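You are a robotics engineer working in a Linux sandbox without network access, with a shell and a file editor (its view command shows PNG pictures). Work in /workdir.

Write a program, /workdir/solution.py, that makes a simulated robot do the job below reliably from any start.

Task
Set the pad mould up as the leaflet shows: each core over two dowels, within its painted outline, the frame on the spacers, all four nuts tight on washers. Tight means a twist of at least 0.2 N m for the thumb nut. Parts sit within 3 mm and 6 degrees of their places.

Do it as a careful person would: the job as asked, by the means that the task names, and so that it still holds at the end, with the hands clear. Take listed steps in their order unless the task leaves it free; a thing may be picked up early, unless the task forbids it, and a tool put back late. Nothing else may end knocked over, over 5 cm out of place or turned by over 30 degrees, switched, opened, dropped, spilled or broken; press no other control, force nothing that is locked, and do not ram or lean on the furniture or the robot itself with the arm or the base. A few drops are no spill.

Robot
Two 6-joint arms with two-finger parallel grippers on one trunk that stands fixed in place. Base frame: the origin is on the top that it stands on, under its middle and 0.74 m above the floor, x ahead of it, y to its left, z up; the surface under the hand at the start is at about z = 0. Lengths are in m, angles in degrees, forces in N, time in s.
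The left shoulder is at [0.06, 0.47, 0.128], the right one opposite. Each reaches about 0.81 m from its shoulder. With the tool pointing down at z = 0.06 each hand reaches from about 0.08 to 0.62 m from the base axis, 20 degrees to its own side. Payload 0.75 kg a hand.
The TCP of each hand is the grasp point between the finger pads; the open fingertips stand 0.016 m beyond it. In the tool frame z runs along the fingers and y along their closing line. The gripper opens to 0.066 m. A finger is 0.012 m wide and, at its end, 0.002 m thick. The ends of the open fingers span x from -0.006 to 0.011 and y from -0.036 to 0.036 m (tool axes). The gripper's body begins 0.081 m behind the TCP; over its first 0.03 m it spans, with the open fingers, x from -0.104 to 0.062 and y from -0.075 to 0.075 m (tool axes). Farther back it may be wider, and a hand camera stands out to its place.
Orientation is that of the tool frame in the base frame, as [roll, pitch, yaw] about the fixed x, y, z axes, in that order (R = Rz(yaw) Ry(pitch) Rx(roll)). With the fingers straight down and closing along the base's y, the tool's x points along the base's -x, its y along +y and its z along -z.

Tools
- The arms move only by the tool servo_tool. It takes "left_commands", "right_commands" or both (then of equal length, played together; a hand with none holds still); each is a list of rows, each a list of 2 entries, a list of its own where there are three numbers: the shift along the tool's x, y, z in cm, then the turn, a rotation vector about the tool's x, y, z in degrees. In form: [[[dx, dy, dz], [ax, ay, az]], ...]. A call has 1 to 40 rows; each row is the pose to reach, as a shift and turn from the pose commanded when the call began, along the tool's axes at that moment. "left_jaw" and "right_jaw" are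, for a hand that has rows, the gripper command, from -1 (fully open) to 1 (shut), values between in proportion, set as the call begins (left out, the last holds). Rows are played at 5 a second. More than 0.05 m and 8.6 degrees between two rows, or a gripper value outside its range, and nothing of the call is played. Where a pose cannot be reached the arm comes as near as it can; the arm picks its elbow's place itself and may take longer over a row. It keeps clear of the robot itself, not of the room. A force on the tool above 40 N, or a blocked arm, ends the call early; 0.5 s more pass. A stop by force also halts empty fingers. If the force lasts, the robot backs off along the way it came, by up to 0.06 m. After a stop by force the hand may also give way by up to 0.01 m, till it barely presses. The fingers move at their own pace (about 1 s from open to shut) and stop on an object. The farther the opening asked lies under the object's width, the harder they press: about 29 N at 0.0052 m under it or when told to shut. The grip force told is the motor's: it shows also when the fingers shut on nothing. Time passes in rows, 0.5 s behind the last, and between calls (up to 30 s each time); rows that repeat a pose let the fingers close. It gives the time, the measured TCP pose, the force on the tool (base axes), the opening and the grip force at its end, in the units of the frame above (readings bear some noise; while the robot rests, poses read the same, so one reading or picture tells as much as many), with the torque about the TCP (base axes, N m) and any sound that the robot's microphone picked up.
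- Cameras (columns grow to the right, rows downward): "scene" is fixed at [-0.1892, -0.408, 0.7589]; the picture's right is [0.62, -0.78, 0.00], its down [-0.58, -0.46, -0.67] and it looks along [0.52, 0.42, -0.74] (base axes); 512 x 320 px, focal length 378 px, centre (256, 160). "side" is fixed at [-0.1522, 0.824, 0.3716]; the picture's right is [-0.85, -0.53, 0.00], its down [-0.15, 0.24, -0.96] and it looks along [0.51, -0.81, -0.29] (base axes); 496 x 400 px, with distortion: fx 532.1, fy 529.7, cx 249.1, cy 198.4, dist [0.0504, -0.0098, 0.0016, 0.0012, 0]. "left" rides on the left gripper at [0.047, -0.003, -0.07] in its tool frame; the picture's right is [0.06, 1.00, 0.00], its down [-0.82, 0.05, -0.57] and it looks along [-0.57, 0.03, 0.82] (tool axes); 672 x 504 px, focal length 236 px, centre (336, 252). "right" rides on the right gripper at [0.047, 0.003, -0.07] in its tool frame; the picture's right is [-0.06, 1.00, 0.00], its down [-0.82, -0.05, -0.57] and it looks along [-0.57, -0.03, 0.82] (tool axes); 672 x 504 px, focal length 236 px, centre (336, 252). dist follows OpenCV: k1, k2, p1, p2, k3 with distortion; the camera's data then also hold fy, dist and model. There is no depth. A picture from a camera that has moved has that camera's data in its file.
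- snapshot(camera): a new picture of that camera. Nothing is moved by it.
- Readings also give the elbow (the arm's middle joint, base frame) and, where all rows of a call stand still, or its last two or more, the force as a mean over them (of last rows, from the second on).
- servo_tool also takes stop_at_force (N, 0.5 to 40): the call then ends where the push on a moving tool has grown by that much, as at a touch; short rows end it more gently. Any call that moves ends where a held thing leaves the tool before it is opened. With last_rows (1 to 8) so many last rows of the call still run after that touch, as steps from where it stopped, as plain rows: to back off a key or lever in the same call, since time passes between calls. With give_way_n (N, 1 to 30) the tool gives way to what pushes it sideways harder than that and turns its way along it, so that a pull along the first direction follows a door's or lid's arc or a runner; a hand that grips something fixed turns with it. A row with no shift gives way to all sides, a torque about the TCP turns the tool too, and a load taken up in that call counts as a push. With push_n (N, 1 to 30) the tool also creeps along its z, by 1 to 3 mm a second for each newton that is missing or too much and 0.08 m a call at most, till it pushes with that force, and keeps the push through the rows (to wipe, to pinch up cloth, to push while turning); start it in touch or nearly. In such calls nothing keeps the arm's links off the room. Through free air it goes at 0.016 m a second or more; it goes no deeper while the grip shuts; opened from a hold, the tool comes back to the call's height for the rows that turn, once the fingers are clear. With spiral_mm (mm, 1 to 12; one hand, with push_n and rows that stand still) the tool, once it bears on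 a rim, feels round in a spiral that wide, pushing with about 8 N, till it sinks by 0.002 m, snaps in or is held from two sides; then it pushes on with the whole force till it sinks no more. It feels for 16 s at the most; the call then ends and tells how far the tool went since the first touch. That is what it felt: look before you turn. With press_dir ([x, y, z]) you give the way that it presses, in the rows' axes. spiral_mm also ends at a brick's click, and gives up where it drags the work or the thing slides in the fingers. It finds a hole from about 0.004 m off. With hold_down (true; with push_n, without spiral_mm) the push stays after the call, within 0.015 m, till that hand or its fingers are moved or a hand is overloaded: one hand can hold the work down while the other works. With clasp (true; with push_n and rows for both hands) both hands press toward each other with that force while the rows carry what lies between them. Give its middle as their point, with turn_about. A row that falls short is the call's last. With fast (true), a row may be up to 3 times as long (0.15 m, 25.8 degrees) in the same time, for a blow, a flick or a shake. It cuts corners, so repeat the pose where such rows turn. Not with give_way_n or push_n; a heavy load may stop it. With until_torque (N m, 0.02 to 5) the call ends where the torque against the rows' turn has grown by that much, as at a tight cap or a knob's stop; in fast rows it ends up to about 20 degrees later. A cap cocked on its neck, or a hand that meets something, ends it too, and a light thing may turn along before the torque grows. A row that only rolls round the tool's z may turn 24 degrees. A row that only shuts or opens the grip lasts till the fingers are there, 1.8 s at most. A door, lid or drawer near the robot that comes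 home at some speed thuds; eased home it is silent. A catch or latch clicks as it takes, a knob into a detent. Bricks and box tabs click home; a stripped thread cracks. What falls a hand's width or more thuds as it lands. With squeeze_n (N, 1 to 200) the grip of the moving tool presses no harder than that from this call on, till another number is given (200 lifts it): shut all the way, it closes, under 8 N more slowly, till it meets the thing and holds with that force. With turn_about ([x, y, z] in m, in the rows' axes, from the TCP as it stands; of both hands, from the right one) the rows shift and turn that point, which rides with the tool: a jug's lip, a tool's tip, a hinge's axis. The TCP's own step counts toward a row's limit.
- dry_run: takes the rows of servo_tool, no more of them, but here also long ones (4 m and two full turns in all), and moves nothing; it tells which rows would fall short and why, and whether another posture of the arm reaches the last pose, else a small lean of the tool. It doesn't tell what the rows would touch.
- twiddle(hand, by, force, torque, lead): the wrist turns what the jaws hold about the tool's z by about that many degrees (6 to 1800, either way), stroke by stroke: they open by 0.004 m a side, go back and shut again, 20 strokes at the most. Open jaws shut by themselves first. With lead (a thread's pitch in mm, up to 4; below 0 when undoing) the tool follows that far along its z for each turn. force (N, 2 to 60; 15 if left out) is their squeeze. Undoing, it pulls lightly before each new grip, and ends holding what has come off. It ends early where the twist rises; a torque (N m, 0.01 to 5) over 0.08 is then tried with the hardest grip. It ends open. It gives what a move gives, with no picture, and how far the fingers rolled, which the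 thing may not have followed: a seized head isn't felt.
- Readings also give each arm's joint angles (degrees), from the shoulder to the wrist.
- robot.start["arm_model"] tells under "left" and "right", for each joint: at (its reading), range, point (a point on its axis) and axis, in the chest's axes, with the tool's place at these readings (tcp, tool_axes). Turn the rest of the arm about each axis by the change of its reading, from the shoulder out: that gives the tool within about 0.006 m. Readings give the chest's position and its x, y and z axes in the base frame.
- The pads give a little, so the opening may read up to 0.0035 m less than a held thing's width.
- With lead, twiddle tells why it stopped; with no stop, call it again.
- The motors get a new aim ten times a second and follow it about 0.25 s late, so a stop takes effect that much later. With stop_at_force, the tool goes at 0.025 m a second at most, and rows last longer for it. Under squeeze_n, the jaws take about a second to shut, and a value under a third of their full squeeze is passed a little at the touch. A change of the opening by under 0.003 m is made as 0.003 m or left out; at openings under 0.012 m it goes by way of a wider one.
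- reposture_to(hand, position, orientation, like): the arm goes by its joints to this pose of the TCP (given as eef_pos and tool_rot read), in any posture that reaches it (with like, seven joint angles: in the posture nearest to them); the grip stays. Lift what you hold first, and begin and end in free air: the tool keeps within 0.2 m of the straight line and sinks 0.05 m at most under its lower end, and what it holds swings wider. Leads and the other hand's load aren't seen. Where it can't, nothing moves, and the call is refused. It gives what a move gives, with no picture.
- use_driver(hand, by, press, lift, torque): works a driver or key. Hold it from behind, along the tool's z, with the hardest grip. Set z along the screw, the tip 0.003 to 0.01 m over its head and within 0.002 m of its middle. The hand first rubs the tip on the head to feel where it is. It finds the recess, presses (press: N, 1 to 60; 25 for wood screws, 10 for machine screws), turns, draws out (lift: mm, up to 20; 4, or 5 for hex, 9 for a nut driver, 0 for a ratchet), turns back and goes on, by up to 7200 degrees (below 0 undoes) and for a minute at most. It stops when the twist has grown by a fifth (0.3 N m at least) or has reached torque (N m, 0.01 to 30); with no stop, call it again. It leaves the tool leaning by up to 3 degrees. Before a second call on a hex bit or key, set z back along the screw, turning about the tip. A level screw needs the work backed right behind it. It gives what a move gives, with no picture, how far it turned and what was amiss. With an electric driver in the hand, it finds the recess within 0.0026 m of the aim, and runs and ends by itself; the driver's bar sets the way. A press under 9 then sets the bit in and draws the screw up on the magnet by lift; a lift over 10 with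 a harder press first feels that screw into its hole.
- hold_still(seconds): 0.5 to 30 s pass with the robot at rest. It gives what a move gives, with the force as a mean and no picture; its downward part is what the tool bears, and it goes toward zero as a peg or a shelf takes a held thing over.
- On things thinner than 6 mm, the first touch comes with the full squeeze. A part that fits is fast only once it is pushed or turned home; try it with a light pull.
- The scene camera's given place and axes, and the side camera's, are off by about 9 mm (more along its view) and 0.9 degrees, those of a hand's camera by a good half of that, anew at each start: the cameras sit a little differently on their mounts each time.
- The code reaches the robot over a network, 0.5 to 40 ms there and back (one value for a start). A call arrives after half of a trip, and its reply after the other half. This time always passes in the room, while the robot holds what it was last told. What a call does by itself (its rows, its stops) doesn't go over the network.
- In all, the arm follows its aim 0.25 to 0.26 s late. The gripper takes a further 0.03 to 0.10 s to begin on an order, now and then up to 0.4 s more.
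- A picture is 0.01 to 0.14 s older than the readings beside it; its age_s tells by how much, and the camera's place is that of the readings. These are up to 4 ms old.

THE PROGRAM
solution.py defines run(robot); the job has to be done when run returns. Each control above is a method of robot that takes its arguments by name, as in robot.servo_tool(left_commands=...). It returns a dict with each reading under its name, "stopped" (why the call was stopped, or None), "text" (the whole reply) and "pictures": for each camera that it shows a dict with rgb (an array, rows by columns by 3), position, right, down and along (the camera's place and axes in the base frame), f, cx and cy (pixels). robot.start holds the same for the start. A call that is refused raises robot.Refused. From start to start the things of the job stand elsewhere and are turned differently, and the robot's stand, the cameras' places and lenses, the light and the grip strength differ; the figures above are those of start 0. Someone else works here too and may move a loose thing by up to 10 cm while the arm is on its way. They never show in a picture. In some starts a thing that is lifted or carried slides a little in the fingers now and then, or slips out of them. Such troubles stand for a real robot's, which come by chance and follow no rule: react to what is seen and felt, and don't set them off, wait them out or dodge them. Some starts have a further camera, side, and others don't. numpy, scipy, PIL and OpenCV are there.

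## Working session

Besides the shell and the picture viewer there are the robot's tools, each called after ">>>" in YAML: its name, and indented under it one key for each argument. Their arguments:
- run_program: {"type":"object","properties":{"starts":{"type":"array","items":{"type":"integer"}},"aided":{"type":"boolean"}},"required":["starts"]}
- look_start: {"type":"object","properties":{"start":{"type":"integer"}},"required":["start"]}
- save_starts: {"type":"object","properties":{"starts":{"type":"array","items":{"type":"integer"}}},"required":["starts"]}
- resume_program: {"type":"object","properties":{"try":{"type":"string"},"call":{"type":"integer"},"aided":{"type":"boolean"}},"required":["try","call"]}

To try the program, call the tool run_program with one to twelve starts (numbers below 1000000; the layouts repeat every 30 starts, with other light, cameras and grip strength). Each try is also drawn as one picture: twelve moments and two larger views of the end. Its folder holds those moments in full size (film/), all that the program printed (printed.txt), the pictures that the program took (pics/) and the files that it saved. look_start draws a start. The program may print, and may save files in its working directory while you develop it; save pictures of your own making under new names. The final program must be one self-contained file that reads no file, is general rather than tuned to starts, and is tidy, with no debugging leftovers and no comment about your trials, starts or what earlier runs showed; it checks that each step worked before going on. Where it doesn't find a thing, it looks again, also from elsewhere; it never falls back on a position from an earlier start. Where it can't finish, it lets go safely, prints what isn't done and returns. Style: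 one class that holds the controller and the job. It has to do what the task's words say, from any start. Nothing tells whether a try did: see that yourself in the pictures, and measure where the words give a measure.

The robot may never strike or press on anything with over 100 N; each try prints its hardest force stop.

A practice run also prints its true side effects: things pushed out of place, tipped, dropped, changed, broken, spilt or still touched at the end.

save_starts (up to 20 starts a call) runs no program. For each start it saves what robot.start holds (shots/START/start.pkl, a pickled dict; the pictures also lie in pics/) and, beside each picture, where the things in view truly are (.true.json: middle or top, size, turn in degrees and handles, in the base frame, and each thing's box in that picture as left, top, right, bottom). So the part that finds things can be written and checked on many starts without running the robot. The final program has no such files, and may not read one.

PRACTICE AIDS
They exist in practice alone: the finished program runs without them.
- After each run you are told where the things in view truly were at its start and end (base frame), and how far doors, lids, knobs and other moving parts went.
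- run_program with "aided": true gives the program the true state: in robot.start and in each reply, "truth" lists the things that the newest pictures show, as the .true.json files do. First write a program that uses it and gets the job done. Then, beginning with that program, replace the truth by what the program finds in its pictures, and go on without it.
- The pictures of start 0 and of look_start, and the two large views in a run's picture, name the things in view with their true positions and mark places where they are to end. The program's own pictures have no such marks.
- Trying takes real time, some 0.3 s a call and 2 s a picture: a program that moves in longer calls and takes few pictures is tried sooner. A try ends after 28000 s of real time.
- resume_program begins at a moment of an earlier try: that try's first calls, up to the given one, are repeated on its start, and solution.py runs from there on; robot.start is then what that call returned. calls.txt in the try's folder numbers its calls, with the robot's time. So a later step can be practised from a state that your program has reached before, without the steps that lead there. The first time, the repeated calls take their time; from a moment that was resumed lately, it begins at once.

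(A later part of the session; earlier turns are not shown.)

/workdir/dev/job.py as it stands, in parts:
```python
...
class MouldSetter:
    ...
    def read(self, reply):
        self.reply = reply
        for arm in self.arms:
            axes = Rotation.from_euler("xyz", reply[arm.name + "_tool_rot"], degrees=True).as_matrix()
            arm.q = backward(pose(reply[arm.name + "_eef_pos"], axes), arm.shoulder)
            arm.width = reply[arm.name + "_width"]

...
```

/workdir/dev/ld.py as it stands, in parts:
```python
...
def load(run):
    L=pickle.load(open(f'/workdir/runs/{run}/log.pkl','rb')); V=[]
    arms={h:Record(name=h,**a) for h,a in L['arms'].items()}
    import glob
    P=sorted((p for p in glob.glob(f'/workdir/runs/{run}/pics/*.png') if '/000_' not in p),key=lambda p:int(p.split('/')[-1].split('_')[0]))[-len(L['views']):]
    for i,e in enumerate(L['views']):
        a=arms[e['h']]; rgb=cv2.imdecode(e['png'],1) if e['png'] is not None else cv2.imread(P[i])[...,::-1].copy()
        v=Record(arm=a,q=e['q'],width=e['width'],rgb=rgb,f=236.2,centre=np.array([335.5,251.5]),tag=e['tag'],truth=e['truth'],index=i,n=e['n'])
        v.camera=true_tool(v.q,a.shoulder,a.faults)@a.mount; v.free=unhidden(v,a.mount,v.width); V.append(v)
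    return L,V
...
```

>>> run_program:
  starts: [150,153,155,157,158,159,160,166,169,170]

```text
start 150: the program ran to its end; ended at 2216 s after 1230 calls; force stops 0; side effects: none; picture: runs/034_start150/film.png
truly, at the start (base frame, m): mould base middle [0.347, 0.07, 0.029], turned -15.0 degrees; left pad core middle [0.269, 0.271, 0.026], turned -7.0 degrees; right pad core middle [0.263, 0.403, 0.026], turned -132.0 degrees; clamp frame middle [0.403, 0.362, 0.032], turned -88.0 degrees; dowel pin middle [0.489, -0.063, 0.014], turned 48.0 degrees; spacer sleeve middle [0.39, -0.061, 0.01], turned 51.0 degrees; thick washer middle [0.323, -0.099, 0.018], turned 90.0 degrees; dowel pin middle [0.467, -0.25, 0.022], turned 172.0 degrees; spacer sleeve middle [0.372, -0.17, 0.014], turned -10.0 degrees; thick washer middle [0.323, -0.153, 0.018], turned 90.0 degrees; dowel pin middle [0.328, -0.312, 0.005], turned 0.0 degrees; spacer sleeve middle [0.508, -0.209, 0.008], turned 104.0 degrees; thick washer middle [0.323, -0.207, 0.018], turned 90.0 degrees; dowel pin middle [0.497, -0.136, 0.014], turned 52.0 degrees; spacer sleeve middle [0.415, -0.243, 0.014], turned 110.0 degrees; thick washer middle [0.323, -0.261, 0.018], turned 90.0 degrees
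truly, at the end (base frame, m): mould base middle [0.345, 0.071, 0.029], turned -16.0 degrees; left pad core middle [0.299, 0.084, 0.038], turned -16.0 degrees; right pad core middle [0.391, 0.058, 0.038], turned -15.0 degrees; clamp frame middle [0.345, 0.071, 0.055], turned -16.0 degrees; dowel pin middle [0.307, 0.107, 0.021], turned 65.0 degrees; thick washer middle [0.234, 0.051, 0.04], turned -175.0 degrees; dowel pin middle [0.397, 0.081, 0.021], turned -157.0 degrees; spacer sleeve middle [0.234, 0.05, 0.026], turned 93.0 degrees; thick washer middle [0.458, 0.091, 0.04], turned 141.0 degrees; thick washer middle [0.43, -0.005, 0.04], turned 65.0 degrees; spacer sleeve middle [0.429, -0.006, 0.026], turned 126.0 degrees; thick washer middle [0.261, 0.147, 0.04], turned 109.0 degrees; thumb nut middle [0.234, 0.051, 0.05], turned 145.0 degrees; thumb nut middle [0.43, -0.005, 0.05], turned 132.0 degrees; thumb nut middle [0.261, 0.147, 0.05], turned 16.0 degrees; thumb nut middle [0.457, 0.091, 0.05], turned -44.0 degrees
The mould is set up.

start 153: the program ran to its end; ended at 2301 s after 1242 calls; force stops 0; side effects: none; picture: runs/034_start153/film.png
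truly, at the start (base frame, m): mould base middle [0.277, 0.097, 0.029], turned -40.0 degrees; left pad core middle [0.202, 0.317, 0.026], turned -32.0 degrees; right pad core middle [0.221, 0.454, 0.026], turned 0.0 degrees; clamp frame middle [0.359, 0.386, 0.032], turned -90.0 degrees; dowel pin middle [0.191, -0.056, 0.005], turned 178.0 degrees; spacer sleeve middle [0.33, -0.083, 0.014], turned 80.0 degrees; thick washer middle [0.273, -0.099, 0.018], turned 90.0 degrees; dowel pin middle [0.376, -0.23, 0.022], turned 168.0 degrees; spacer sleeve middle [0.366, -0.299, 0.006], turned -69.0 degrees; thick washer middle [0.273, -0.153, 0.018], turned 90.0 degrees; dowel pin middle [0.32, -0.194, 0.022], turned 104.0 degrees; spacer sleeve middle [0.318, -0.156, 0.014], turned 54.0 degrees; thick washer middle [0.273, -0.207, 0.018], turned 90.0 degrees; dowel pin middle [0.436, -0.18, 0.022], turned -87.0 degrees; spacer sleeve middle [0.427, -0.262, 0.014], turned 7.0 degrees; thick washer middle [0.273, -0.261, 0.018], turned 90.0 degrees
truly, at the end (base frame, m): mould base middle [0.277, 0.097, 0.029], turned -40.0 degrees; left pad core middle [0.241, 0.128, 0.038], turned -40.0 degrees; right pad core middle [0.313, 0.066, 0.038], turned -39.0 degrees; clamp frame middle [0.277, 0.096, 0.055], turned -40.0 degrees; thick washer middle [0.387, 0.069, 0.04], turned 54.0 degrees; thumb nut middle [0.167, 0.124, 0.05], turned 46.0 degrees; thumb nut middle [0.231, 0.201, 0.05], turned -35.0 degrees; thumb nut middle [0.323, -0.007, 0.05], turned 84.0 degrees; thumb nut middle [0.387, 0.07, 0.05], turned 11.0 degrees; core board middle [0.307, 0.386, 0.004], turned -90.0 degrees; fittings board middle [0.305, -0.18, 0.01], turned -90.0 degrees; pink sleep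 shorts middle [0.289, 0.66, 0.032], its own corners (two of the hem, then the upper outer ends) [[0.329, 0.708, 0.001], [0.219, 0.689, 0.001], [0.202, 0.711, 0.025], [0.332, 0.751, 0.005]], the middle of its top edge [0.204, 0.668, 0.045], 19% lying open; pad mould leaflet middle [0.562, 0.119, 0.133], turned -89.0 degrees
Trying again: the spacer sticks on its way down.
The mould is set up.

start 155: the program ran to its end; ended at 2051 s after 1123 calls; force stops 0; side effects: none; picture: runs/034_start155/film.png
truly, at the start (base frame, m): mould base middle [0.244, 0.013, 0.029], turned 167.0 degrees; left pad core middle [0.276, 0.219, 0.026], turned -178.0 degrees; right pad core middle [0.245, 0.381, 0.026], turned -107.0 degrees; clamp frame middle [0.411, 0.293, 0.032], turned -88.0 degrees; dowel pin middle [0.427, -0.362, 0.022], turned -101.0 degrees; spacer sleeve middle [0.387, -0.199, 0.014], turned 90.0 degrees; thick washer middle [0.323, -0.199, 0.018], turned 90.0 degrees; dowel pin middle [0.465, -0.289, 0.022], turned -149.0 degrees; spacer sleeve middle [0.39, -0.287, 0.014], turned 90.0 degrees; thick washer middle [0.323, -0.253, 0.018], turned 90.0 degrees; dowel pin middle [0.499, -0.171, 0.014], turned 27.0 degrees; spacer sleeve middle [0.475, -0.204, 0.014], turned -171.0 degrees; thick washer middle [0.323, -0.307, 0.018], turned 90.0 degrees; dowel pin middle [0.467, -0.332, 0.022], turned -144.0 degrees; spacer sleeve middle [0.486, -0.243, 0.014], turned -93.0 degrees; thick washer middle [0.323, -0.361, 0.018], turned 90.0 degrees
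truly, at the end (base frame, m): mould base middle [0.244, 0.013, 0.029], turned 167.0 degrees; left pad core middle [0.29, 0.003, 0.038], turned 168.0 degrees; right pad core middle [0.197, 0.023, 0.038], turned 168.0 degrees; clamp frame middle [0.245, 0.013, 0.055], turned 167.0 degrees; dowel pin middle [0.285, -0.021, 0.021], turned -115.0 degrees; spacer sleeve middle [0.355, 0.039, 0.026], turned 84.0 degrees; thick washer middle [0.134, -0.013, 0.04], turned -126.0 degrees; dowel pin middle [0.204, 0.04, 0.021], turned -65.0 degrees; spacer sleeve middle [0.156, 0.084, 0.026], turned -126.0 degrees; thick washer middle [0.355, 0.039, 0.04], turned 86.0 degrees; dowel pin middle [0.193, 0.0, 0.021], turned 152.0 degrees; spacer sleeve middle [0.332, -0.059, 0.026], turned -170.0 degrees; thick washer middle [0.156, 0.083, 0.04], turned -98.0 degrees; dowel pin middle [0.292, 0.02, 0.021], turned -77.0 degrees; spacer sleeve middle [0.134, -0.013, 0.026], turned 66.0 degrees; thick washer middle [0.333, -0.058, 0.04], turned 54.0 degrees
The mould is set up.

start 157: the program ran to its end; ended at 2266 s after 1263 calls; force stops 0; side effects: none; picture: runs/034_start157/film.png
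truly, at the start (base frame, m): mould base middle [0.234, 0.088, 0.029], turned -84.0 degrees; left pad core middle [0.204, 0.283, 0.026], turned 2.0 degrees; right pad core middle [0.221, 0.456, 0.026], turned -2.0 degrees; clamp frame middle [0.357, 0.385, 0.032], turned -92.0 degrees; dowel pin middle [0.456, -0.187, 0.005], turned -90.0 degrees; spacer sleeve middle [0.379, -0.028, 0.006], turned 44.0 degrees; thick washer middle [0.273, -0.099, 0.018], turned 90.0 degrees; dowel pin middle [0.302, -0.203, 0.022], turned -94.0 degrees; spacer sleeve middle [0.433, -0.267, 0.014], turned 142.0 degrees; thick washer middle [0.273, -0.153, 0.018], turned 90.0 degrees; dowel pin middle [0.436, -0.214, 0.022], turned -11.0 degrees; spacer sleeve middle [0.449, -0.154, 0.01], turned 97.0 degrees; thick washer middle [0.273, -0.207, 0.018], turned 90.0 degrees; dowel pin middle [0.424, -0.083, 0.022], turned 67.0 degrees; spacer sleeve middle [0.369, -0.177, 0.014], turned -11.0 degrees; thick washer middle [0.273, -0.261, 0.018], turned 90.0 degrees
truly, at the end (base frame, m): mould base middle [0.233, 0.088, 0.029], turned -84.0 degrees; left pad core middle [0.228, 0.136, 0.038], turned -84.0 degrees; right pad core middle [0.238, 0.041, 0.038], turned -84.0 degrees; clamp frame middle [0.234, 0.088, 0.055], turned -84.0 degrees; dowel pin middle [0.22, 0.042, 0.021], turned 161.0 degrees; spacer sleeve middle [0.174, 0.184, 0.026], turned -94.0 degrees; thick washer middle [0.174, 0.184, 0.04], turned -33.0 degrees; dowel pin middle [0.262, 0.044, 0.021], turned -123.0 degrees; spacer sleeve middle [0.293, -0.009, 0.026], turned 113.0 degrees; thick washer middle [0.293, -0.009, 0.04], turned 8.0 degrees; dowel pin middle [0.252, 0.137, 0.021], turned 76.0 degrees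; spacer sleeve middle [0.273, 0.195, 0.026], turned -92.0 degrees; thick washer middle [0.194, -0.018, 0.04], turned -4.0 degrees; dowel pin middle [0.211, 0.131, 0.021], turned 140.0 degrees; spacer sleeve middle [0.194, -0.019, 0.026], turned -108.0 degrees; thick washer middle [0.273, 0.194, 0.04], turned 135.0 degrees
The mould is set up.

start 158: the program ran to its end; ended at 2299 s after 1256 calls; force stops 0; side effects: none; picture: runs/034_start158/film.png
truly, at the start (base frame, m): mould base middle [0.345, 0.101, 0.029], turned 20.0 degrees; left pad core middle [0.23, 0.291, 0.026], turned -73.0 degrees; right pad core middle [0.24, 0.431, 0.026], turned -116.0 degrees; clamp frame middle [0.41, 0.375, 0.032], turned -90.0 degrees; dowel pin middle [0.393, -0.197, 0.022], turned -150.0 degrees; spacer sleeve middle [0.409, -0.054, 0.008], turned 174.0 degrees; thick washer middle [0.323, -0.099, 0.018], turned 90.0 degrees; dowel pin middle [0.455, -0.177, 0.022], turned 78.0 degrees; spacer sleeve middle [0.435, -0.269, 0.014], turned 81.0 degrees; thick washer middle [0.323, -0.153, 0.018], turned 90.0 degrees; dowel pin middle [0.307, -0.06, 0.014], turned 110.0 degrees; spacer sleeve middle [0.372, -0.256, 0.014], turned -84.0 degrees; thick washer middle [0.323, -0.207, 0.018], turned 90.0 degrees; spacer sleeve middle [0.508, -0.285, 0.008], turned -102.0 degrees; thick washer middle [0.323, -0.261, 0.018], turned 90.0 degrees; thumb nut middle [0.254, -0.072, 0.015], turned -99.0 degrees
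truly, at the end (base frame, m): mould base middle [0.345, 0.102, 0.029], turned 20.0 degrees; left pad core middle [0.3, 0.086, 0.038], turned 20.0 degrees; right pad core middle [0.389, 0.119, 0.038], turned 20.0 degrees; clamp frame middle [0.346, 0.101, 0.055], turned 20.0 degrees; spacer sleeve middle [0.232, 0.113, 0.026], turned -78.0 degrees; thick washer middle [0.424, 0.183, 0.04], turned 161.0 degrees; dowel pin middle [0.393, 0.1, 0.021], turned 41.0 degrees; spacer sleeve middle [0.424, 0.184, 0.026], turned -137.0 degrees; thick washer middle [0.459, 0.089, 0.04], turned 132.0 degrees; thick washer middle [0.232, 0.114, 0.04], turned 156.0 degrees; spacer sleeve middle [0.458, 0.09, 0.026], turned 102.0 degrees; thick washer middle [0.266, 0.019, 0.04], turned -145.0 degrees; thumb nut middle [0.267, 0.02, 0.05], turned -112.0 degrees; thumb nut middle [0.424, 0.184, 0.05], turned 150.0 degrees; thumb nut middle [0.232, 0.114, 0.05], turned 163.0 degrees; thumb nut middle [0.458, 0.09, 0.05], turned 107.0 degrees
The mould is set up.

start 159: the program ran to its end; ended at 2254 s after 1220 calls; force stops 0; side effects: none; picture: runs/034_start159/film.png
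truly, at the start (base frame, m): mould base middle [0.325, 0.104, 0.029], turned -39.0 degrees; left pad core middle [0.246, 0.325, 0.026], turned -18.0 degrees; right pad core middle [0.27, 0.48, 0.026], turned -132.0 degrees; clamp frame middle [0.407, 0.395, 0.032], turned -90.0 degrees; dowel pin middle [0.417, -0.228, 0.022], turned -2.0 degrees; spacer sleeve middle [0.421, -0.127, 0.014], turned -46.0 degrees; thick washer middle [0.319, -0.092, 0.018], turned 91.0 degrees; dowel pin middle [0.39, -0.266, 0.022], turned 22.0 degrees; spacer sleeve middle [0.363, -0.233, 0.014], turned -128.0 degrees; thick washer middle [0.32, -0.146, 0.018], turned 91.0 degrees; dowel pin middle [0.404, -0.298, 0.014], turned 153.0 degrees; spacer sleeve middle [0.399, -0.179, 0.014], turned 145.0 degrees; thick washer middle [0.322, -0.2, 0.018], turned 91.0 degrees; dowel pin middle [0.5, -0.075, 0.005], turned -91.0 degrees; spacer sleeve middle [0.486, -0.194, 0.014], turned 145.0 degrees; thick washer middle [0.323, -0.254, 0.018], turned 91.0 degrees
truly, at the end (base frame, m): mould base middle [0.325, 0.104, 0.029], turned -39.0 degrees; left pad core middle [0.288, 0.133, 0.038], turned -39.0 degrees; right pad core middle [0.362, 0.074, 0.038], turned -39.0 degrees; clamp frame middle [0.324, 0.103, 0.055], turned -39.0 degrees; dowel pin middle [0.304, 0.152, 0.021], turned 9.0 degrees; spacer sleeve middle [0.278, 0.207, 0.026], turned -167.0 degrees; thick washer middle [0.215, 0.13, 0.04], turned -2.0 degrees; dowel pin middle [0.279, 0.118, 0.021], turned 80.0 degrees; spacer sleeve middle [0.436, 0.078, 0.026], turned -46.0 degrees; thick washer middle [0.436, 0.077, 0.04], turned 129.0 degrees; spacer sleeve middle [0.214, 0.129, 0.026], turned -137.0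 degrees; thick washer middle [0.278, 0.207, 0.04], turned -104.0 degrees; dowel pin middle [0.348, 0.062, 0.021], turned -64.0 degrees; spacer sleeve middle [0.372, 0.0, 0.026], turned 96.0 degrees; thick washer middle [0.372, 0.0, 0.04], turned 15.0 degrees; thumb nut middle [0.214, 0.13, 0.05], turned 105.0 degrees
Trying again: the thumb nut isn't where it was.
The mould is set up.

start 160: the program ran to its end; ended at 2280 s after 1263 calls; force stops 0; side effects: none; picture: runs/034_start160/film.png
truly, at the start (base frame, m): mould base middle [0.321, 0.122, 0.029], turned -167.0 degrees; left pad core middle [0.269, 0.325, 0.026], turned -179.0 degrees; right pad core middle [0.258, 0.444, 0.026], turned 106.0 degrees; clamp frame middle [0.405, 0.395, 0.032], turned -89.0 degrees; dowel pin middle [0.498, -0.062, 0.014], turned -95.0 degrees; spacer sleeve middle [0.393, -0.005, 0.006], turned 29.0 degrees; thick washer middle [0.323, -0.099, 0.018], turned 90.0 degrees; dowel pin middle [0.292, -0.053, 0.005], turned 180.0 degrees; spacer sleeve middle [0.387, -0.153, 0.014], turned 90.0 degrees; thick washer middle [0.323, -0.153, 0.018], turned 90.0 degrees; dowel pin middle [0.478, -0.26, 0.022], turned -162.0 degrees; spacer sleeve middle [0.211, -0.081, 0.009], turned 27.0 degrees; thick washer middle [0.323, -0.207, 0.018], turned 90.0 degrees; dowel pin middle [0.468, -0.19, 0.022], turned 84.0 degrees; spacer sleeve middle [0.484, -0.16, 0.014], turned 18.0 degrees; thick washer middle [0.323, -0.261, 0.018], turned 90.0 degrees
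truly, at the end (base frame, m): mould base middle [0.321, 0.123, 0.029], turned -167.0 degrees; left pad core middle [0.368, 0.134, 0.038], turned -165.0 degrees; right pad core middle [0.273, 0.112, 0.038], turned -167.0 degrees; clamp frame middle [0.321, 0.123, 0.055], turned -167.0 degrees; dowel pin middle [0.28, 0.089, 0.021], turned -39.0 degrees; spacer sleeve middle [0.408, 0.195, 0.026], turned 95.0 degrees; thick washer middle [0.408, 0.195, 0.04], turned 170.0 degrees; dowel pin middle [0.272, 0.13, 0.021], turned -112.0 degrees; spacer sleeve middle [0.233, 0.051, 0.026], turned -124.0 degrees; thick washer middle [0.21, 0.148, 0.04], turned 138.0 degrees; dowel pin middle [0.36, 0.151, 0.021], turned -25.0 degrees; spacer sleeve middle [0.431, 0.097, 0.026], turned -84.0 degrees; thick washer middle [0.431, 0.098, 0.04], turned 139.0 degrees; dowel pin middle [0.372, 0.111, 0.021], turned 96.0 degrees; spacer sleeve middle [0.21, 0.148, 0.026], turned 125.0 degrees; thick washer middle [0.233, 0.05, 0.04], turned -149.0 degrees
Trying again: the clamp frame sticks on its way down.
The mould is set up.

start 166: the program ran to its end; ended at 2061 s after 1140 calls; force stops 0; side effects: none; picture: runs/034_start166/film.png
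truly, at the start (base frame, m): mould base middle [0.332, 0.063, 0.029], turned 15.0 degrees; left pad core middle [0.266, 0.265, 0.026], turned 99.0 degrees; right pad core middle [0.257, 0.402, 0.026], turned 56.0 degrees; clamp frame middle [0.41, 0.356, 0.032], turned -88.0 degrees; dowel pin middle [0.457, -0.236, 0.022], turned -158.0 degrees; spacer sleeve middle [0.413, -0.084, 0.014], turned -124.0 degrees; thick washer middle [0.323, -0.099, 0.018], turned 90.0 degrees; dowel pin middle [0.499, -0.14, 0.014], turned -51.0 degrees; spacer sleeve middle [0.389, -0.19, 0.014], turned -35.0 degrees; thick washer middle [0.323, -0.153, 0.018], turned 90.0 degrees; dowel pin middle [0.468, -0.267, 0.022], turned -164.0 degrees; spacer sleeve middle [0.42, -0.236, 0.014], turned -27.0 degrees; thick washer middle [0.323, -0.207, 0.018], turned 90.0 degrees; dowel pin middle [0.356, -0.271, 0.022], turned 68.0 degrees; spacer sleeve middle [0.469, -0.176, 0.014], turned -7.0 degrees; thick washer middle [0.323, -0.261, 0.018], turned 90.0 degrees
truly, at the end (base frame, m): mould base middle [0.332, 0.063, 0.029], turned 15.0 degrees; left pad core middle [0.285, 0.051, 0.038], turned 16.0 degrees; right pad core middle [0.378, 0.076, 0.038], turned 15.0 degrees; clamp frame middle [0.331, 0.063, 0.055], turned 15.0 degrees; dowel pin middle [0.371, 0.099, 0.021], turned 176.0 degrees; spacer sleeve middle [0.417, 0.138, 0.026], turned -129.0 degrees; thick washer middle [0.417, 0.138, 0.04], turned 171.0 degrees; dowel pin middle [0.28, 0.074, 0.021], turned 5.0 degrees; spacer sleeve middle [0.246, -0.012, 0.026], turned 68.0 degrees; thick washer middle [0.247, -0.012, 0.04], turned -144.0 degrees; spacer sleeve middle [0.443, 0.041, 0.026], turned 21.0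 degrees; thick washer middle [0.443, 0.042, 0.04], turned 112.0 degrees; dowel pin middle [0.293, 0.034, 0.021], turned -113.0 degrees; spacer sleeve middle [0.22, 0.084, 0.026], turned 36.0 degrees; thick washer middle [0.22, 0.084, 0.04], turned -169.0 degrees; thumb nut middle [0.417, 0.138, 0.05], turned 138.0 degrees
Trying again: the spacer isn't where it was.
The mould is set up.

start 169: the program ran to its end; ended at 2550 s after 1429 calls; force stops 0; side effects: none; picture: runs/034_start169/film.png
truly, at the start (base frame, m): mould base middle [0.307, 0.047, 0.029], turned 10.0 degrees; left pad core middle [0.261, 0.308, 0.026], turned 128.0 degrees; right pad core middle [0.228, 0.479, 0.026], turned -128.0 degrees; clamp frame middle [0.404, 0.395, 0.032], turned -86.0 degrees; dowel pin middle [0.508, -0.275, 0.005], turned -104.0 degrees; spacer sleeve middle [0.363, -0.089, 0.014], turned 164.0 degrees; thick washer middle [0.323, -0.099, 0.018], turned 90.0 degrees; dowel pin middle [0.497, -0.184, 0.014], turned -56.0 degrees; spacer sleeve middle [0.44, -0.278, 0.014], turned 10.0 degrees; thick washer middle [0.323, -0.153, 0.018], turned 90.0 degrees; dowel pin middle [0.504, -0.102, 0.009], turned 92.0 degrees; spacer sleeve middle [0.481, -0.145, 0.014], turned -68.0 degrees; thick washer middle [0.323, -0.207, 0.018], turned 90.0 degrees; dowel pin middle [0.402, -0.206, 0.022], turned -116.0 degrees; spacer sleeve middle [0.287, -0.086, 0.014], turned 23.0 degrees; thick washer middle [0.323, -0.261, 0.018], turned 90.0 degrees
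truly, at the end (base frame, m): mould base middle [0.307, 0.047, 0.029], turned 10.0 degrees; left pad core middle [0.259, 0.04, 0.038], turned 10.0 degrees; right pad core middle [0.354, 0.056, 0.038], turned 11.0 degrees; clamp frame middle [0.307, 0.048, 0.055], turned 9.0 degrees; dowel pin middle [0.349, 0.079, 0.021], turned -66.0 degrees; spacer sleeve middle [0.215, -0.02, 0.026], turned -71.0 degrees; thick washer middle [0.215, -0.02, 0.04], turned -165.0 degrees; dowel pin middle [0.266, 0.022, 0.021], turned 37.0 degrees; spacer sleeve middle [0.198, 0.079, 0.026], turned 99.0 degrees; thick washer middle [0.4, 0.113, 0.04], turned -164.0 degrees; dowel pin middle [0.354, 0.037, 0.021], turned 126.0 degrees; spacer sleeve middle [0.416, 0.015, 0.026], turned -56.0 degrees; thick washer middle [0.199, 0.08, 0.04], turned -174.0 degrees; dowel pin middle [0.257, 0.063, 0.021], turned -41.0 degrees; spacer sleeve middle [0.399, 0.113, 0.026], turned 90.0 degrees; thick washer middle [0.416, 0.014, 0.04], turned 108.0 degrees
Trying again: the dowel isn't between the fingers.
Trying again: the dowel isn't between the fingers.
Trying again: the dowel isn't between the fingers.
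Trying again: the spacer isn't where it was.
Trying again: the spacer isn't between the fingers.
The mould is set up.

start 170: the program ran to its end; ended at 2256 s after 1234 calls; force stops 0; side effects: none; picture: runs/034_start170/film.png
truly, at the start (base frame, m): mould base middle [0.356, 0.093, 0.029], turned 123.0 degrees; left pad core middle [0.267, 0.332, 0.026], turned 177.0 degrees; right pad core middle [0.231, 0.446, 0.026], turned -64.0 degrees; clamp frame middle [0.408, 0.394, 0.032], turned -93.0 degrees; dowel pin middle [0.38, -0.3, 0.014], turned 53.0 degrees; spacer sleeve middle [0.366, -0.085, 0.014], turned -132.0 degrees; thick washer middle [0.323, -0.099, 0.018], turned 90.0 degrees; dowel pin middle [0.504, -0.269, 0.005], turned 91.0 degrees; spacer sleeve middle [0.282, -0.143, 0.014], turned -20.0 degrees; thick washer middle [0.323, -0.153, 0.018], turned 90.0 degrees; dowel pin middle [0.477, -0.096, 0.022], turned -145.0 degrees; spacer sleeve middle [0.383, -0.188, 0.014], turned 89.0 degrees; thick washer middle [0.323, -0.207, 0.018], turned 90.0 degrees; dowel pin middle [0.465, -0.3, 0.014], turned -131.0 degrees; spacer sleeve middle [0.487, -0.192, 0.014], turned -177.0 degrees; thick washer middle [0.323, -0.261, 0.018], turned 90.0 degrees
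truly, at the end (base frame, m): mould base middle [0.356, 0.093, 0.029], turned 123.0 degrees; left pad core middle [0.381, 0.054, 0.038], turned 123.0 degrees; right pad core middle [0.329, 0.134, 0.038], turned 123.0 degrees; clamp frame middle [0.356, 0.094, 0.055], turned 123.0 degrees; dowel pin middle [0.361, 0.041, 0.021], turned -44.0 degrees; spacer sleeve middle [0.453, 0.035, 0.026], turned -76.0 degrees; thick washer middle [0.453, 0.035, 0.04], turned 115.0 degrees; dowel pin middle [0.346, 0.141, 0.021], turned 172.0 degrees; spacer sleeve middle [0.258, 0.152, 0.026], turned -160.0 degrees; thick washer middle [0.258, 0.151, 0.04], turned 103.0 degrees; dowel pin middle [0.31, 0.119, 0.021], turned -73.0 degrees; spacer sleeve middle [0.37, -0.019, 0.026], turned -4.0 degrees; thick washer middle [0.369, -0.019, 0.04], turned 10.0 degrees; dowel pin middle [0.395, 0.066, 0.021], turned -121.0 degrees; spacer sleeve middle [0.342, 0.207, 0.026], turned -19.0 degrees; thick washer middle [0.342, 0.207, 0.04], turned -120.0 degrees
Trying again: the left arm stopped: stopped in row 7 (left hand): the held thing left the tool; the commanded pose is now the measured one.
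Trying again: the right arm stopped: stopped in row 7 (right hand): the held thing left the tool; the commanded pose is now the measured one.
The mould is set up.
```

```bash
cd /workdir && ls runs/034_start150 runs/034_start150/film; tail -32 runs/034_start150/calls.txt | cut -c1-200; ls runs/034_start150/pics | tail -4
```

```text
runs/034_start150:
calls.txt
film
film.png
pics
printed.txt
solution.py

runs/034_start150/film:
00_0s.png
01_62s.png
02_132s.png
03_207s.png
04_325s.png
05_507s.png
06_774s.png
07_1010s.png
08_1258s.png
09_1475s.png
10_1815s.png
11_2216s.png
1199 2168.9 s servo_tool
1200 2169.8 s servo_tool
1201 2172.4 s servo_tool
1202 2173.3 s servo_tool
1203 2174.8 s servo_tool
1204 2175.9 s servo_tool
1205 2177.0 s servo_tool
1206 2178.1 s servo_tool
1207 2179.2 s servo_tool
1208 2180.2 s servo_tool
1209 2182.7 s servo_tool
1210 2183.6 s servo_tool
1211 2184.5 s servo_tool
1212 2186.0 s servo_tool
1213 2187.5 s servo_tool
1214 2188.6 s servo_tool
1215 2189.8 s servo_tool
1216 2190.7 s servo_tool
1217 2192.6 s servo_tool
1218 2193.7 s servo_tool
1219 2193.7 s snapshot
1220 2194.4 s servo_tool
1221 2199.2 s servo_tool
1222 2199.2 s snapshot
1223 2200.0 s servo_tool
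1224 2205.8 s servo_tool
1225 2205.8 s snapshot
1226 2206.6 s servo_tool
1227 2211.4 s servo_tool
1228 2211.4 s snapshot
1229 2215.6 s servo_tool
1230 2216.5 s servo_tool
984_right.json
984_right.png
987_right.json
987_right.png
```

View /workdir/runs/034_start170/film.png

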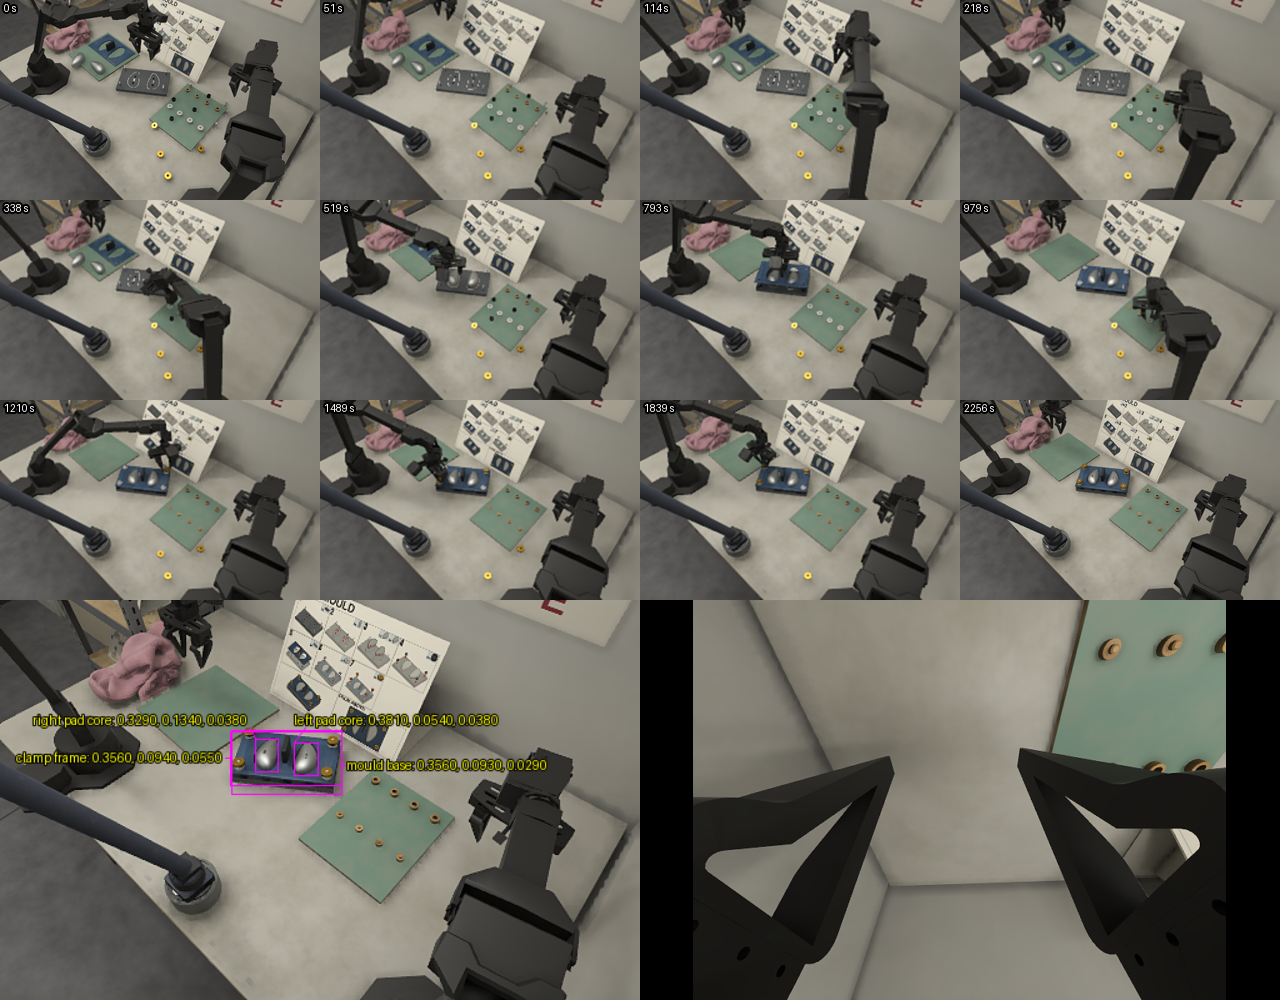

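```bash
cd /workdir && cat > dev/ends.py <<'E'
import glob,sys,cv2,numpy as np
run=sys.argv[1]; A=[];B=[]
for d in sorted(glob.glob(f'/workdir/runs/{run}_*')):
    f=sorted(glob.glob(d+'/film/*.png'))[-1]; a=cv2.imread(f); h,w=a.shape[:2]
    a=cv2.resize(a[int(.15*h):int(.85*h),int(.15*w):int(.8*w)],(312,210),interpolation=cv2.INTER_AREA)
    P=sorted(glob.glob(d+'/pics/*.png'),key=lambda p:int(p.split('/')[-1].split('_')[0]))
    b=cv2.imread(P[-1])[:340,84:588]; b=cv2.resize((255*(b/255)**.8).astype('u1'),(312,210),interpolation=cv2.INTER_AREA)
    cv2.putText(a,d.split('start')[-1],(3,15),0,.5,(0,255,255),1); A.append(np.vstack([a,b]))
while len(A)%5: A.append(A[0]*0)
cv2.imwrite('/workdir/v/ends.png',np.vstack([np.hstack(A[i:i+5]) for i in range(0,len(A),5)]))
E
python3 dev/ends.py 034
```

```text
(no output)
```

View /workdir/v/ends.png

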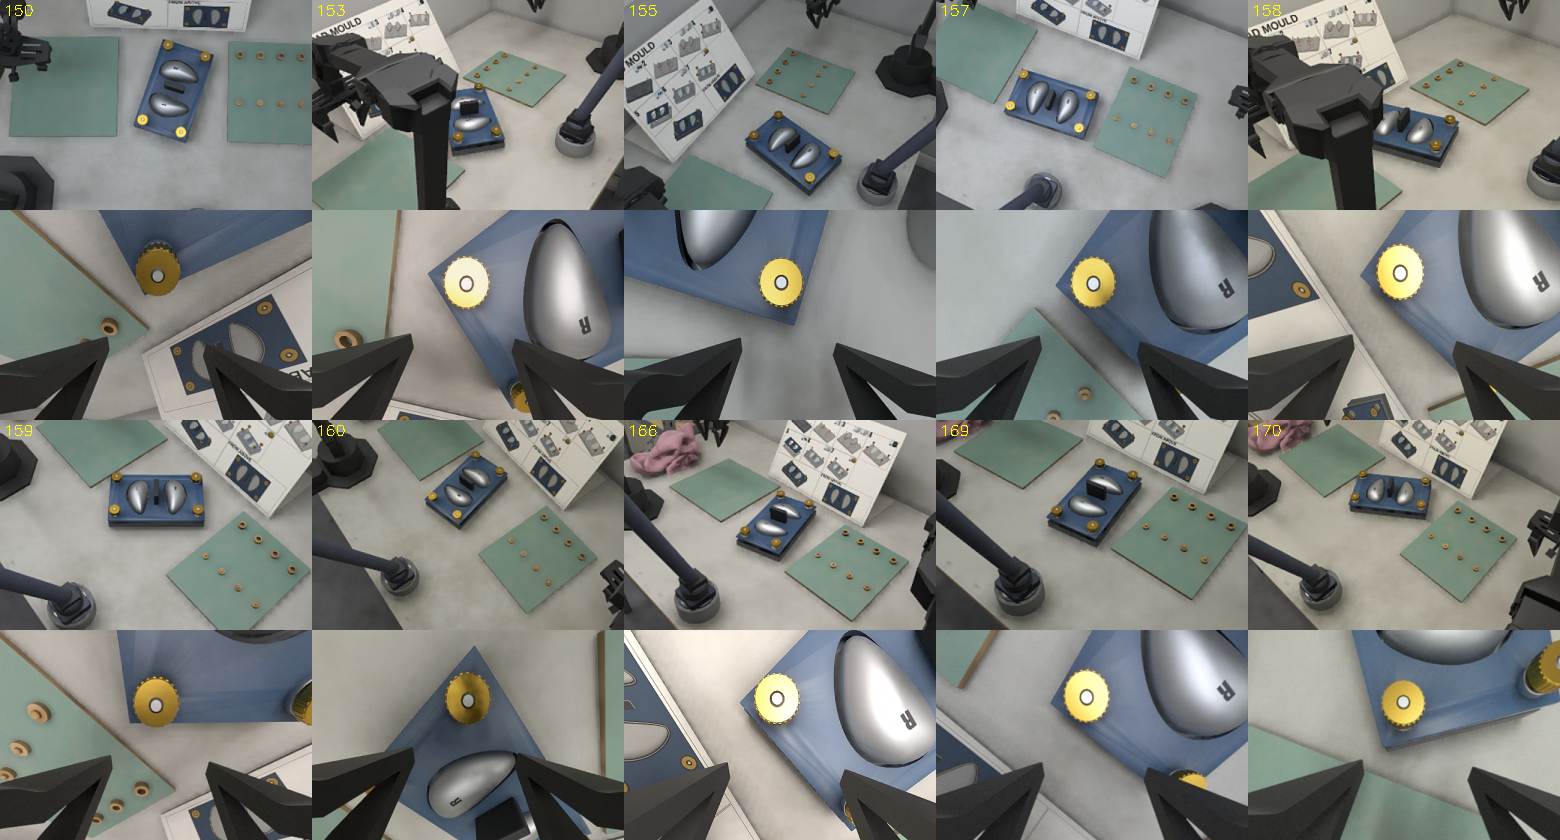

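```bash
cd /workdir && grep -n "TIGHTEN" runs/032_start117/notes.txt | head -2; awk '/TIGHTEN/{c++} c==1' runs/032_start117/notes.txt | grep "stroke\|wrench" | tail -14 | cut -c1-170; python3 - <<'E'
import re,glob,numpy as np
rows=[]
for f in sorted(glob.glob('/workdir/runs/03[012]_*/notes.txt')):
    for blk in open(f).read().split('TIGHTEN')[1:]:
        free=[float(m) for m in re.findall(r'turned -?\d+ (-?[\d.]+) w [\d.]+ False 0',blk)]
        W=[l for l in blk.split('\n') if 'wrench' in l]
        stops=sum('torque' in l for l in W)
        T=[abs(x) for l in W for m in re.findall(r'\] \[(-?\d[^\]]*,[^\]]*)\]',l) for x in eval('['+m+']')]
        if free and W: rows.append((f.split('/')[3],abs(np.median(free)),max(T) if T else np.nan,stops,len(W)))
a=np.array([r[1:] for r in rows],float)
print(len(rows),'nuts; free',np.percentile(a[:,0],[0,50,100]),'peak',np.nanpercentile(a[:,1],[0,5,25,50,100]),'with torque stop',(a[:,2]>0).sum())
net=a[:,1]-a[:,0]; 
for r,n in sorted(zip(rows,net),key=lambda x:x[1] if x[1]==x[1] else 9)[:12]: print(r,round(n,2))
E
```

```text
325:843 TIGHTEN left tilt 0 sweep 270
371:986 TIGHTEN left tilt 0 sweep 270
863   stroke [-0.5 0.8 0.1] [-0.3 0.1] h 6.4 turned 270 0.1 w 23.9 False 0
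870   stroke [-0.1 1.6 -1.9] [-0.1 0. ] h 5.4 turned 270 0.2 w 23.9 False 0
875   stroke [-0.8 -0.4 0.8] [-0.1 0. ] h 4.5 turned 270 0.1 w 23.8 False 0
879   stroke [0.6 0.9 1.1] [-0. 0.] h 3.6 turned 270 0.1 w 23.8 False 0
883   stroke [-0.  0.8 1.1] [-0. 0.] h 2.6 turned 270 0.2 w 23.8 False 0
889   stroke [-0.9 0.1 0.6] [ 0.2 -0. ] h 1.7 turned 270 0.1 w 23.8 False 0
894   stroke [ 0.3 -0.1 0.6] [ 0. -0.] h 0.7 turned 269 0.2 w 23.9 False 0
899   stroke [ 0.3 0.5 -0.1] [-0.2 0. ] h 0.0 turned 16 -0.0 w 23.9 True 0
910   wrench [24.4 24.2 23.9 24. 24.4 23.8] [0.27, 0.43, 0.55, 0.37, 0.36] [ 2.4 0.3 -3.3]
910   stroke [-0.6 0.5 -1.2] [ 0.3 -0.1] h 0.0 turned 59 0.4 w 23.8 True 1
915   wrench stopped in row 3 (left hand): the torque grew by the amount 
915   stroke [-0.3 0.4 -0. ] [-0.1 0. ] h 0.0 turned 3 -0.0 w 23.9 True 3
921   wrench stopped in row 3 (left hand): the torque grew by the amount 
921   stroke [ 0.1 -0.1 -1. ] [-0. 0.] h 0.0 turned 5 0.0 w 24.0 True 5
112 nuts; free [0.1  0.15 0.2 ] peak [0.4  0.44 0.5  0.53 0.65] with torque stop 40
('030_start68', np.float64(0.2), 0.44, 0, 5) 0.24
('031_start108', np.float64(0.2), 0.44, 0, 5) 0.24
('030_start83', np.float64(0.2), 0.46, 0, 5) 0.26
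('032_start142', np.float64(0.2), 0.47, 2, 3) 0.27
('031_start108', np.float64(0.15000000000000002), 0.43, 0, 5) 0.28
('032_start132', np.float64(0.2), 0.48, 1, 4) 0.28
('032_start131', np.float64(0.15000000000000002), 0.44, 0, 5) 0.29
('032_start131', np.float64(0.1), 0.4, 0, 4) 0.3
('032_start131', np.float64(0.1), 0.4, 0, 5) 0.3
('030_start83', np.float64(0.15000000000000002), 0.46, 0, 5) 0.31
('031_start114', np.float64(0.2), 0.51, 2, 3) 0.31
('031_start115', np.float64(0.2), 0.51, 0, 5) 0.31
```

```bash
cd /workdir && for s in 169 170; do echo $s; ls runs/034_start$s/pics/*.png | sed 's/.*\///; s/.png//; s/_right/r/; s/_left/l/' | sort -n | awk '$1+0>108 && $1+0<800' | tr '\n' ' '; echo; grep -v "servo_tool$\|snapshot$" runs/034_start$s/calls.txt | head -12 | cut -c1-140; done
```

```text
169
109r 111r 114r 116r 118r 120r 122r 125r 128r 130r 133r 135r 137r 140r 142r 144r 151r 154r 189r 191r 198r 201r 220r 223r 233r 237r 246l 257l 260l 271l 275r 290r 293r 307r 322r 324r 326r 329r 331r 333r 335r 337r 339r 341r 344r 358r 360r 362r 365r 367r 369r 371r 373r 375r 377r 379r 395r 397r 399r 401r 403r 406r 408r 410r 412r 414r 416r 425r 429r 449r 454l 456l 459l 461l 467l 470l 489l 491l 498l 501l 519l 522r 535r 538r 552r 555l 568l 571l 585l 588r 592r 594r 596r 598r 600r 602r 604r 606r 608r 610r 612r 619r 622r 635r 637r 654r 656r 658r 660r 662r 664r 666r 668r 670r 672r 674r 683r 686r 707r 711l 714l 717l 719l 732l 735l 750l 753r 767r 771r 782r 785l 795l 798l 
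912 1504.3 s reposture_to
1079 1839.6 s reposture_to
1243 2173.4 s reposture_to
1382 2486.6 s reposture_to
1396 2505.0 s reposture_to
1414 2526.9 s reposture_to
170
109r 112r 114r 116r 118r 120r 123r 125r 128r 130r 132r 134r 137r 146r 150r 172r 174r 182r 185r 198r 200r 210r 213r 228r 231r 242r 246r 260l 269l 273l 294l 297l 299l 302l 304l 314l 317l 334l 336l 344l 349l 352l 354l 356l 358l 360l 362l 364l 366l 368l 376l 379l 392l 394l 404l 407l 421l 423l 434l 438l 450l 455r 461r 464r 473l 483l 486l 506l 510r 523r 526r 544r 548l 551l 556l 558l 566l 569l 584l 586l 597l 600l 621l 623l 626r 633r 636r 654r 656r 662r 665r 675l 686l 689l 699l 703r 712r 715r 726r 730l 733l 735l 740l 743r 751r 757r 759r 761r 763r 765r 767r 769r 771r 773r 776r 783r 786r 797r 
309 461.8 s reposture_to
701 1056.0 s reposture_to
826 1356.5 s reposture_to
849 1386.2 s reposture_to
854 1391.4 s reposture_to
939 1624.9 s reposture_to
953 1642.2 s reposture_to
960 1650.1 s reposture_to
1060 1916.2 s reposture_to
1091 1954.4 s reposture_to
1180 2183.0 s reposture_to
1210 2220.4 s reposture_to
```

```bash
cd /workdir && python3 - <<'E'
import cv2,glob,numpy as np
def im(s,n):
    p=glob.glob(f'runs/034_start{s}/pics/{n:03d}_*.png')[0]; a=cv2.imread(p)[60:360,186:486]
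    a=(255*(a/255)**.8).astype('u1'); a=cv2.resize(a,(260,260),interpolation=cv2.INTER_AREA); cv2.putText(a,f'{s}:{n}',(3,15),0,.5,(0,0,255),1); return a
R=[[(169,n) for n in (307,344,381-2,416,425,429)],[(169,n) for n in (592,637,674,683,686,707)],[(170,n) for n in (299,304,314,699,703,712)]]
cv2.imwrite('v/t.png',np.vstack([np.hstack([im(*x) for x in r]) for r in R]))
E
```

```text
(no output)
```

View /workdir/v/t.png

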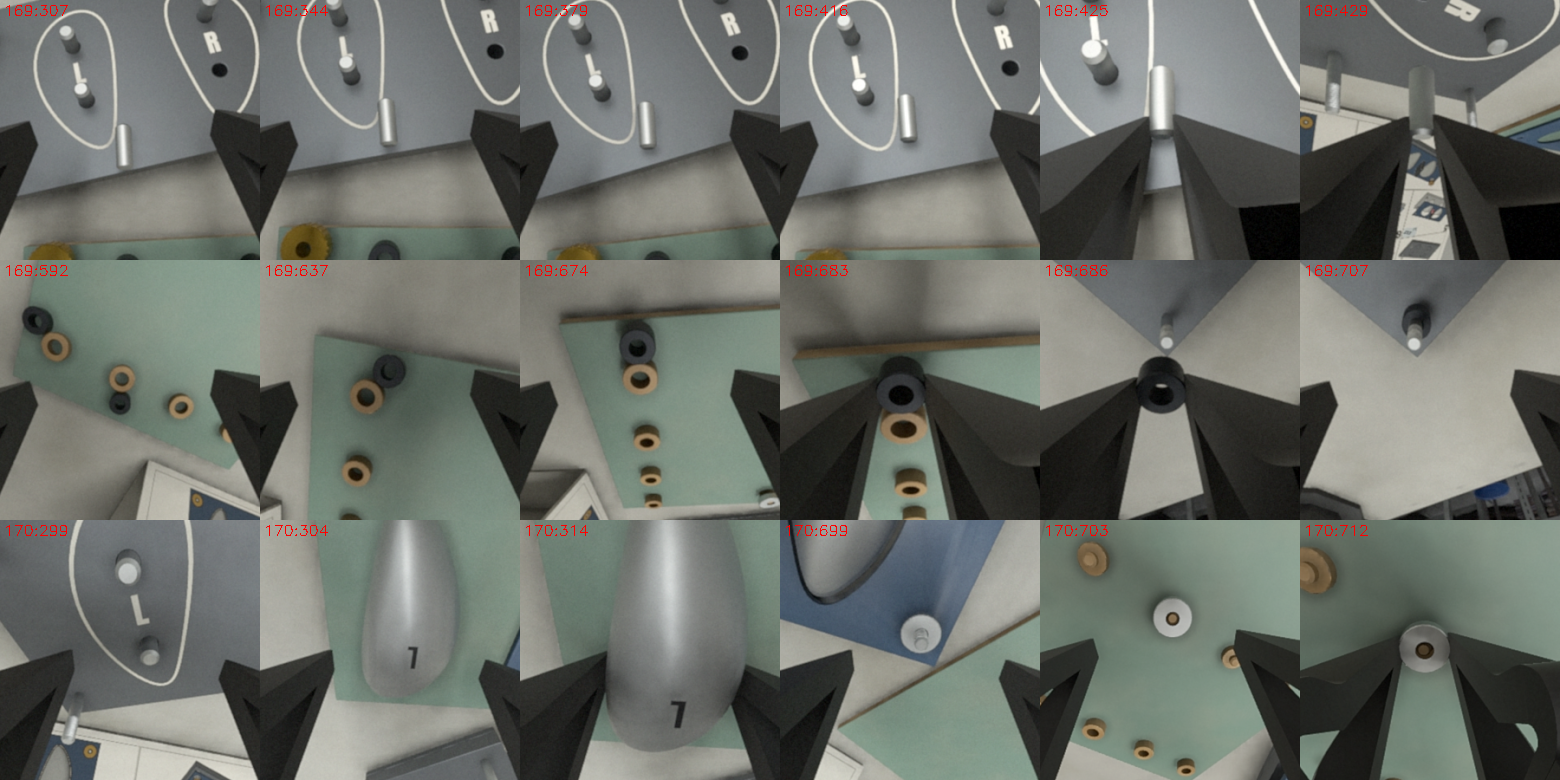

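```bash
cd /workdir && python3 - <<'E'
import cv2,glob,numpy as np
def im(s,n):
    p=glob.glob(f'runs/034_start{s}/pics/{n:03d}_*.png')[0]; a=cv2.imread(p)[20:380,156:516]
    a=(255*(a/255)**.8).astype('u1'); a=cv2.resize(a,(220,220),interpolation=cv2.INTER_AREA); cv2.putText(a,f'{s}:{n}',(3,15),0,.5,(0,0,255),1); return a
cv2.imwrite('v/t.png',np.hstack([im(170,n) for n in (344,368,376,751,776,783)]))
E
diff solution.py runs/034_start170/solution.py && echo same; grep -n "#" solution.py | cut -c1-150
```

```text
same
38:# ---------------------------------------------------------------------------------- geometry
102:# ---------------------------------------------------------------------------------- the robot
109:# Spread of the faults in the readings: joint zeros, sag, tool place, shoulder place.
210:# ---------------------------------------------------------------------------------- pictures
215:# A change of hue counts for more than one of brightness, which shadows also cause.
477:# ---------------------------------------------------------------------------------- the things
479:# Where the fingers hold a thing, in the tool's axes: for carrying it, and for the last twist of a nut.
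548:        # A solid steel pin mirrors its surroundings: from afar only its end shows well.
596:# What is painted on the base or sunk into it: the outlines, the letters and the holes.
645:# In the leaflet's order; the studs are taken crosswise.
654:# ---------------------------------------------------------------------------------- the job
656:HOVER = 0.04  # height over a hold from which the hand comes down
657:RELAY_COST = 3.5  # of setting a thing down on the way, against that of an awkward pose
658:TWIST = 0.3  # N m at which a nut's last twist stops
659:LEAST_MATCH = 0.3  # of a shape's edges, for a thing to count as seen
660:# The offsets at which a part is offered to its place, one after the other.
690:    # ------------------------------------------------------------------------------ moving
855:    # ------------------------------------------------------------------------------ looking
934:    # ------------------------------------------------------------------------------ finding
1274:    # ------------------------------------------------------------------------------ planning
1350:        # From a hold that lets it stand up, it can also be handed on once more.
1422:    # ------------------------------------------------------------------------------ handling
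1478:        # A stud must never be pulled. Elsewhere, a thing that has been found here twice is only hidden from the camera.
1537:    # ------------------------------------------------------------------------------ building
1611:            # From straight above, an empty hole looks a little like a dowel in it.
```

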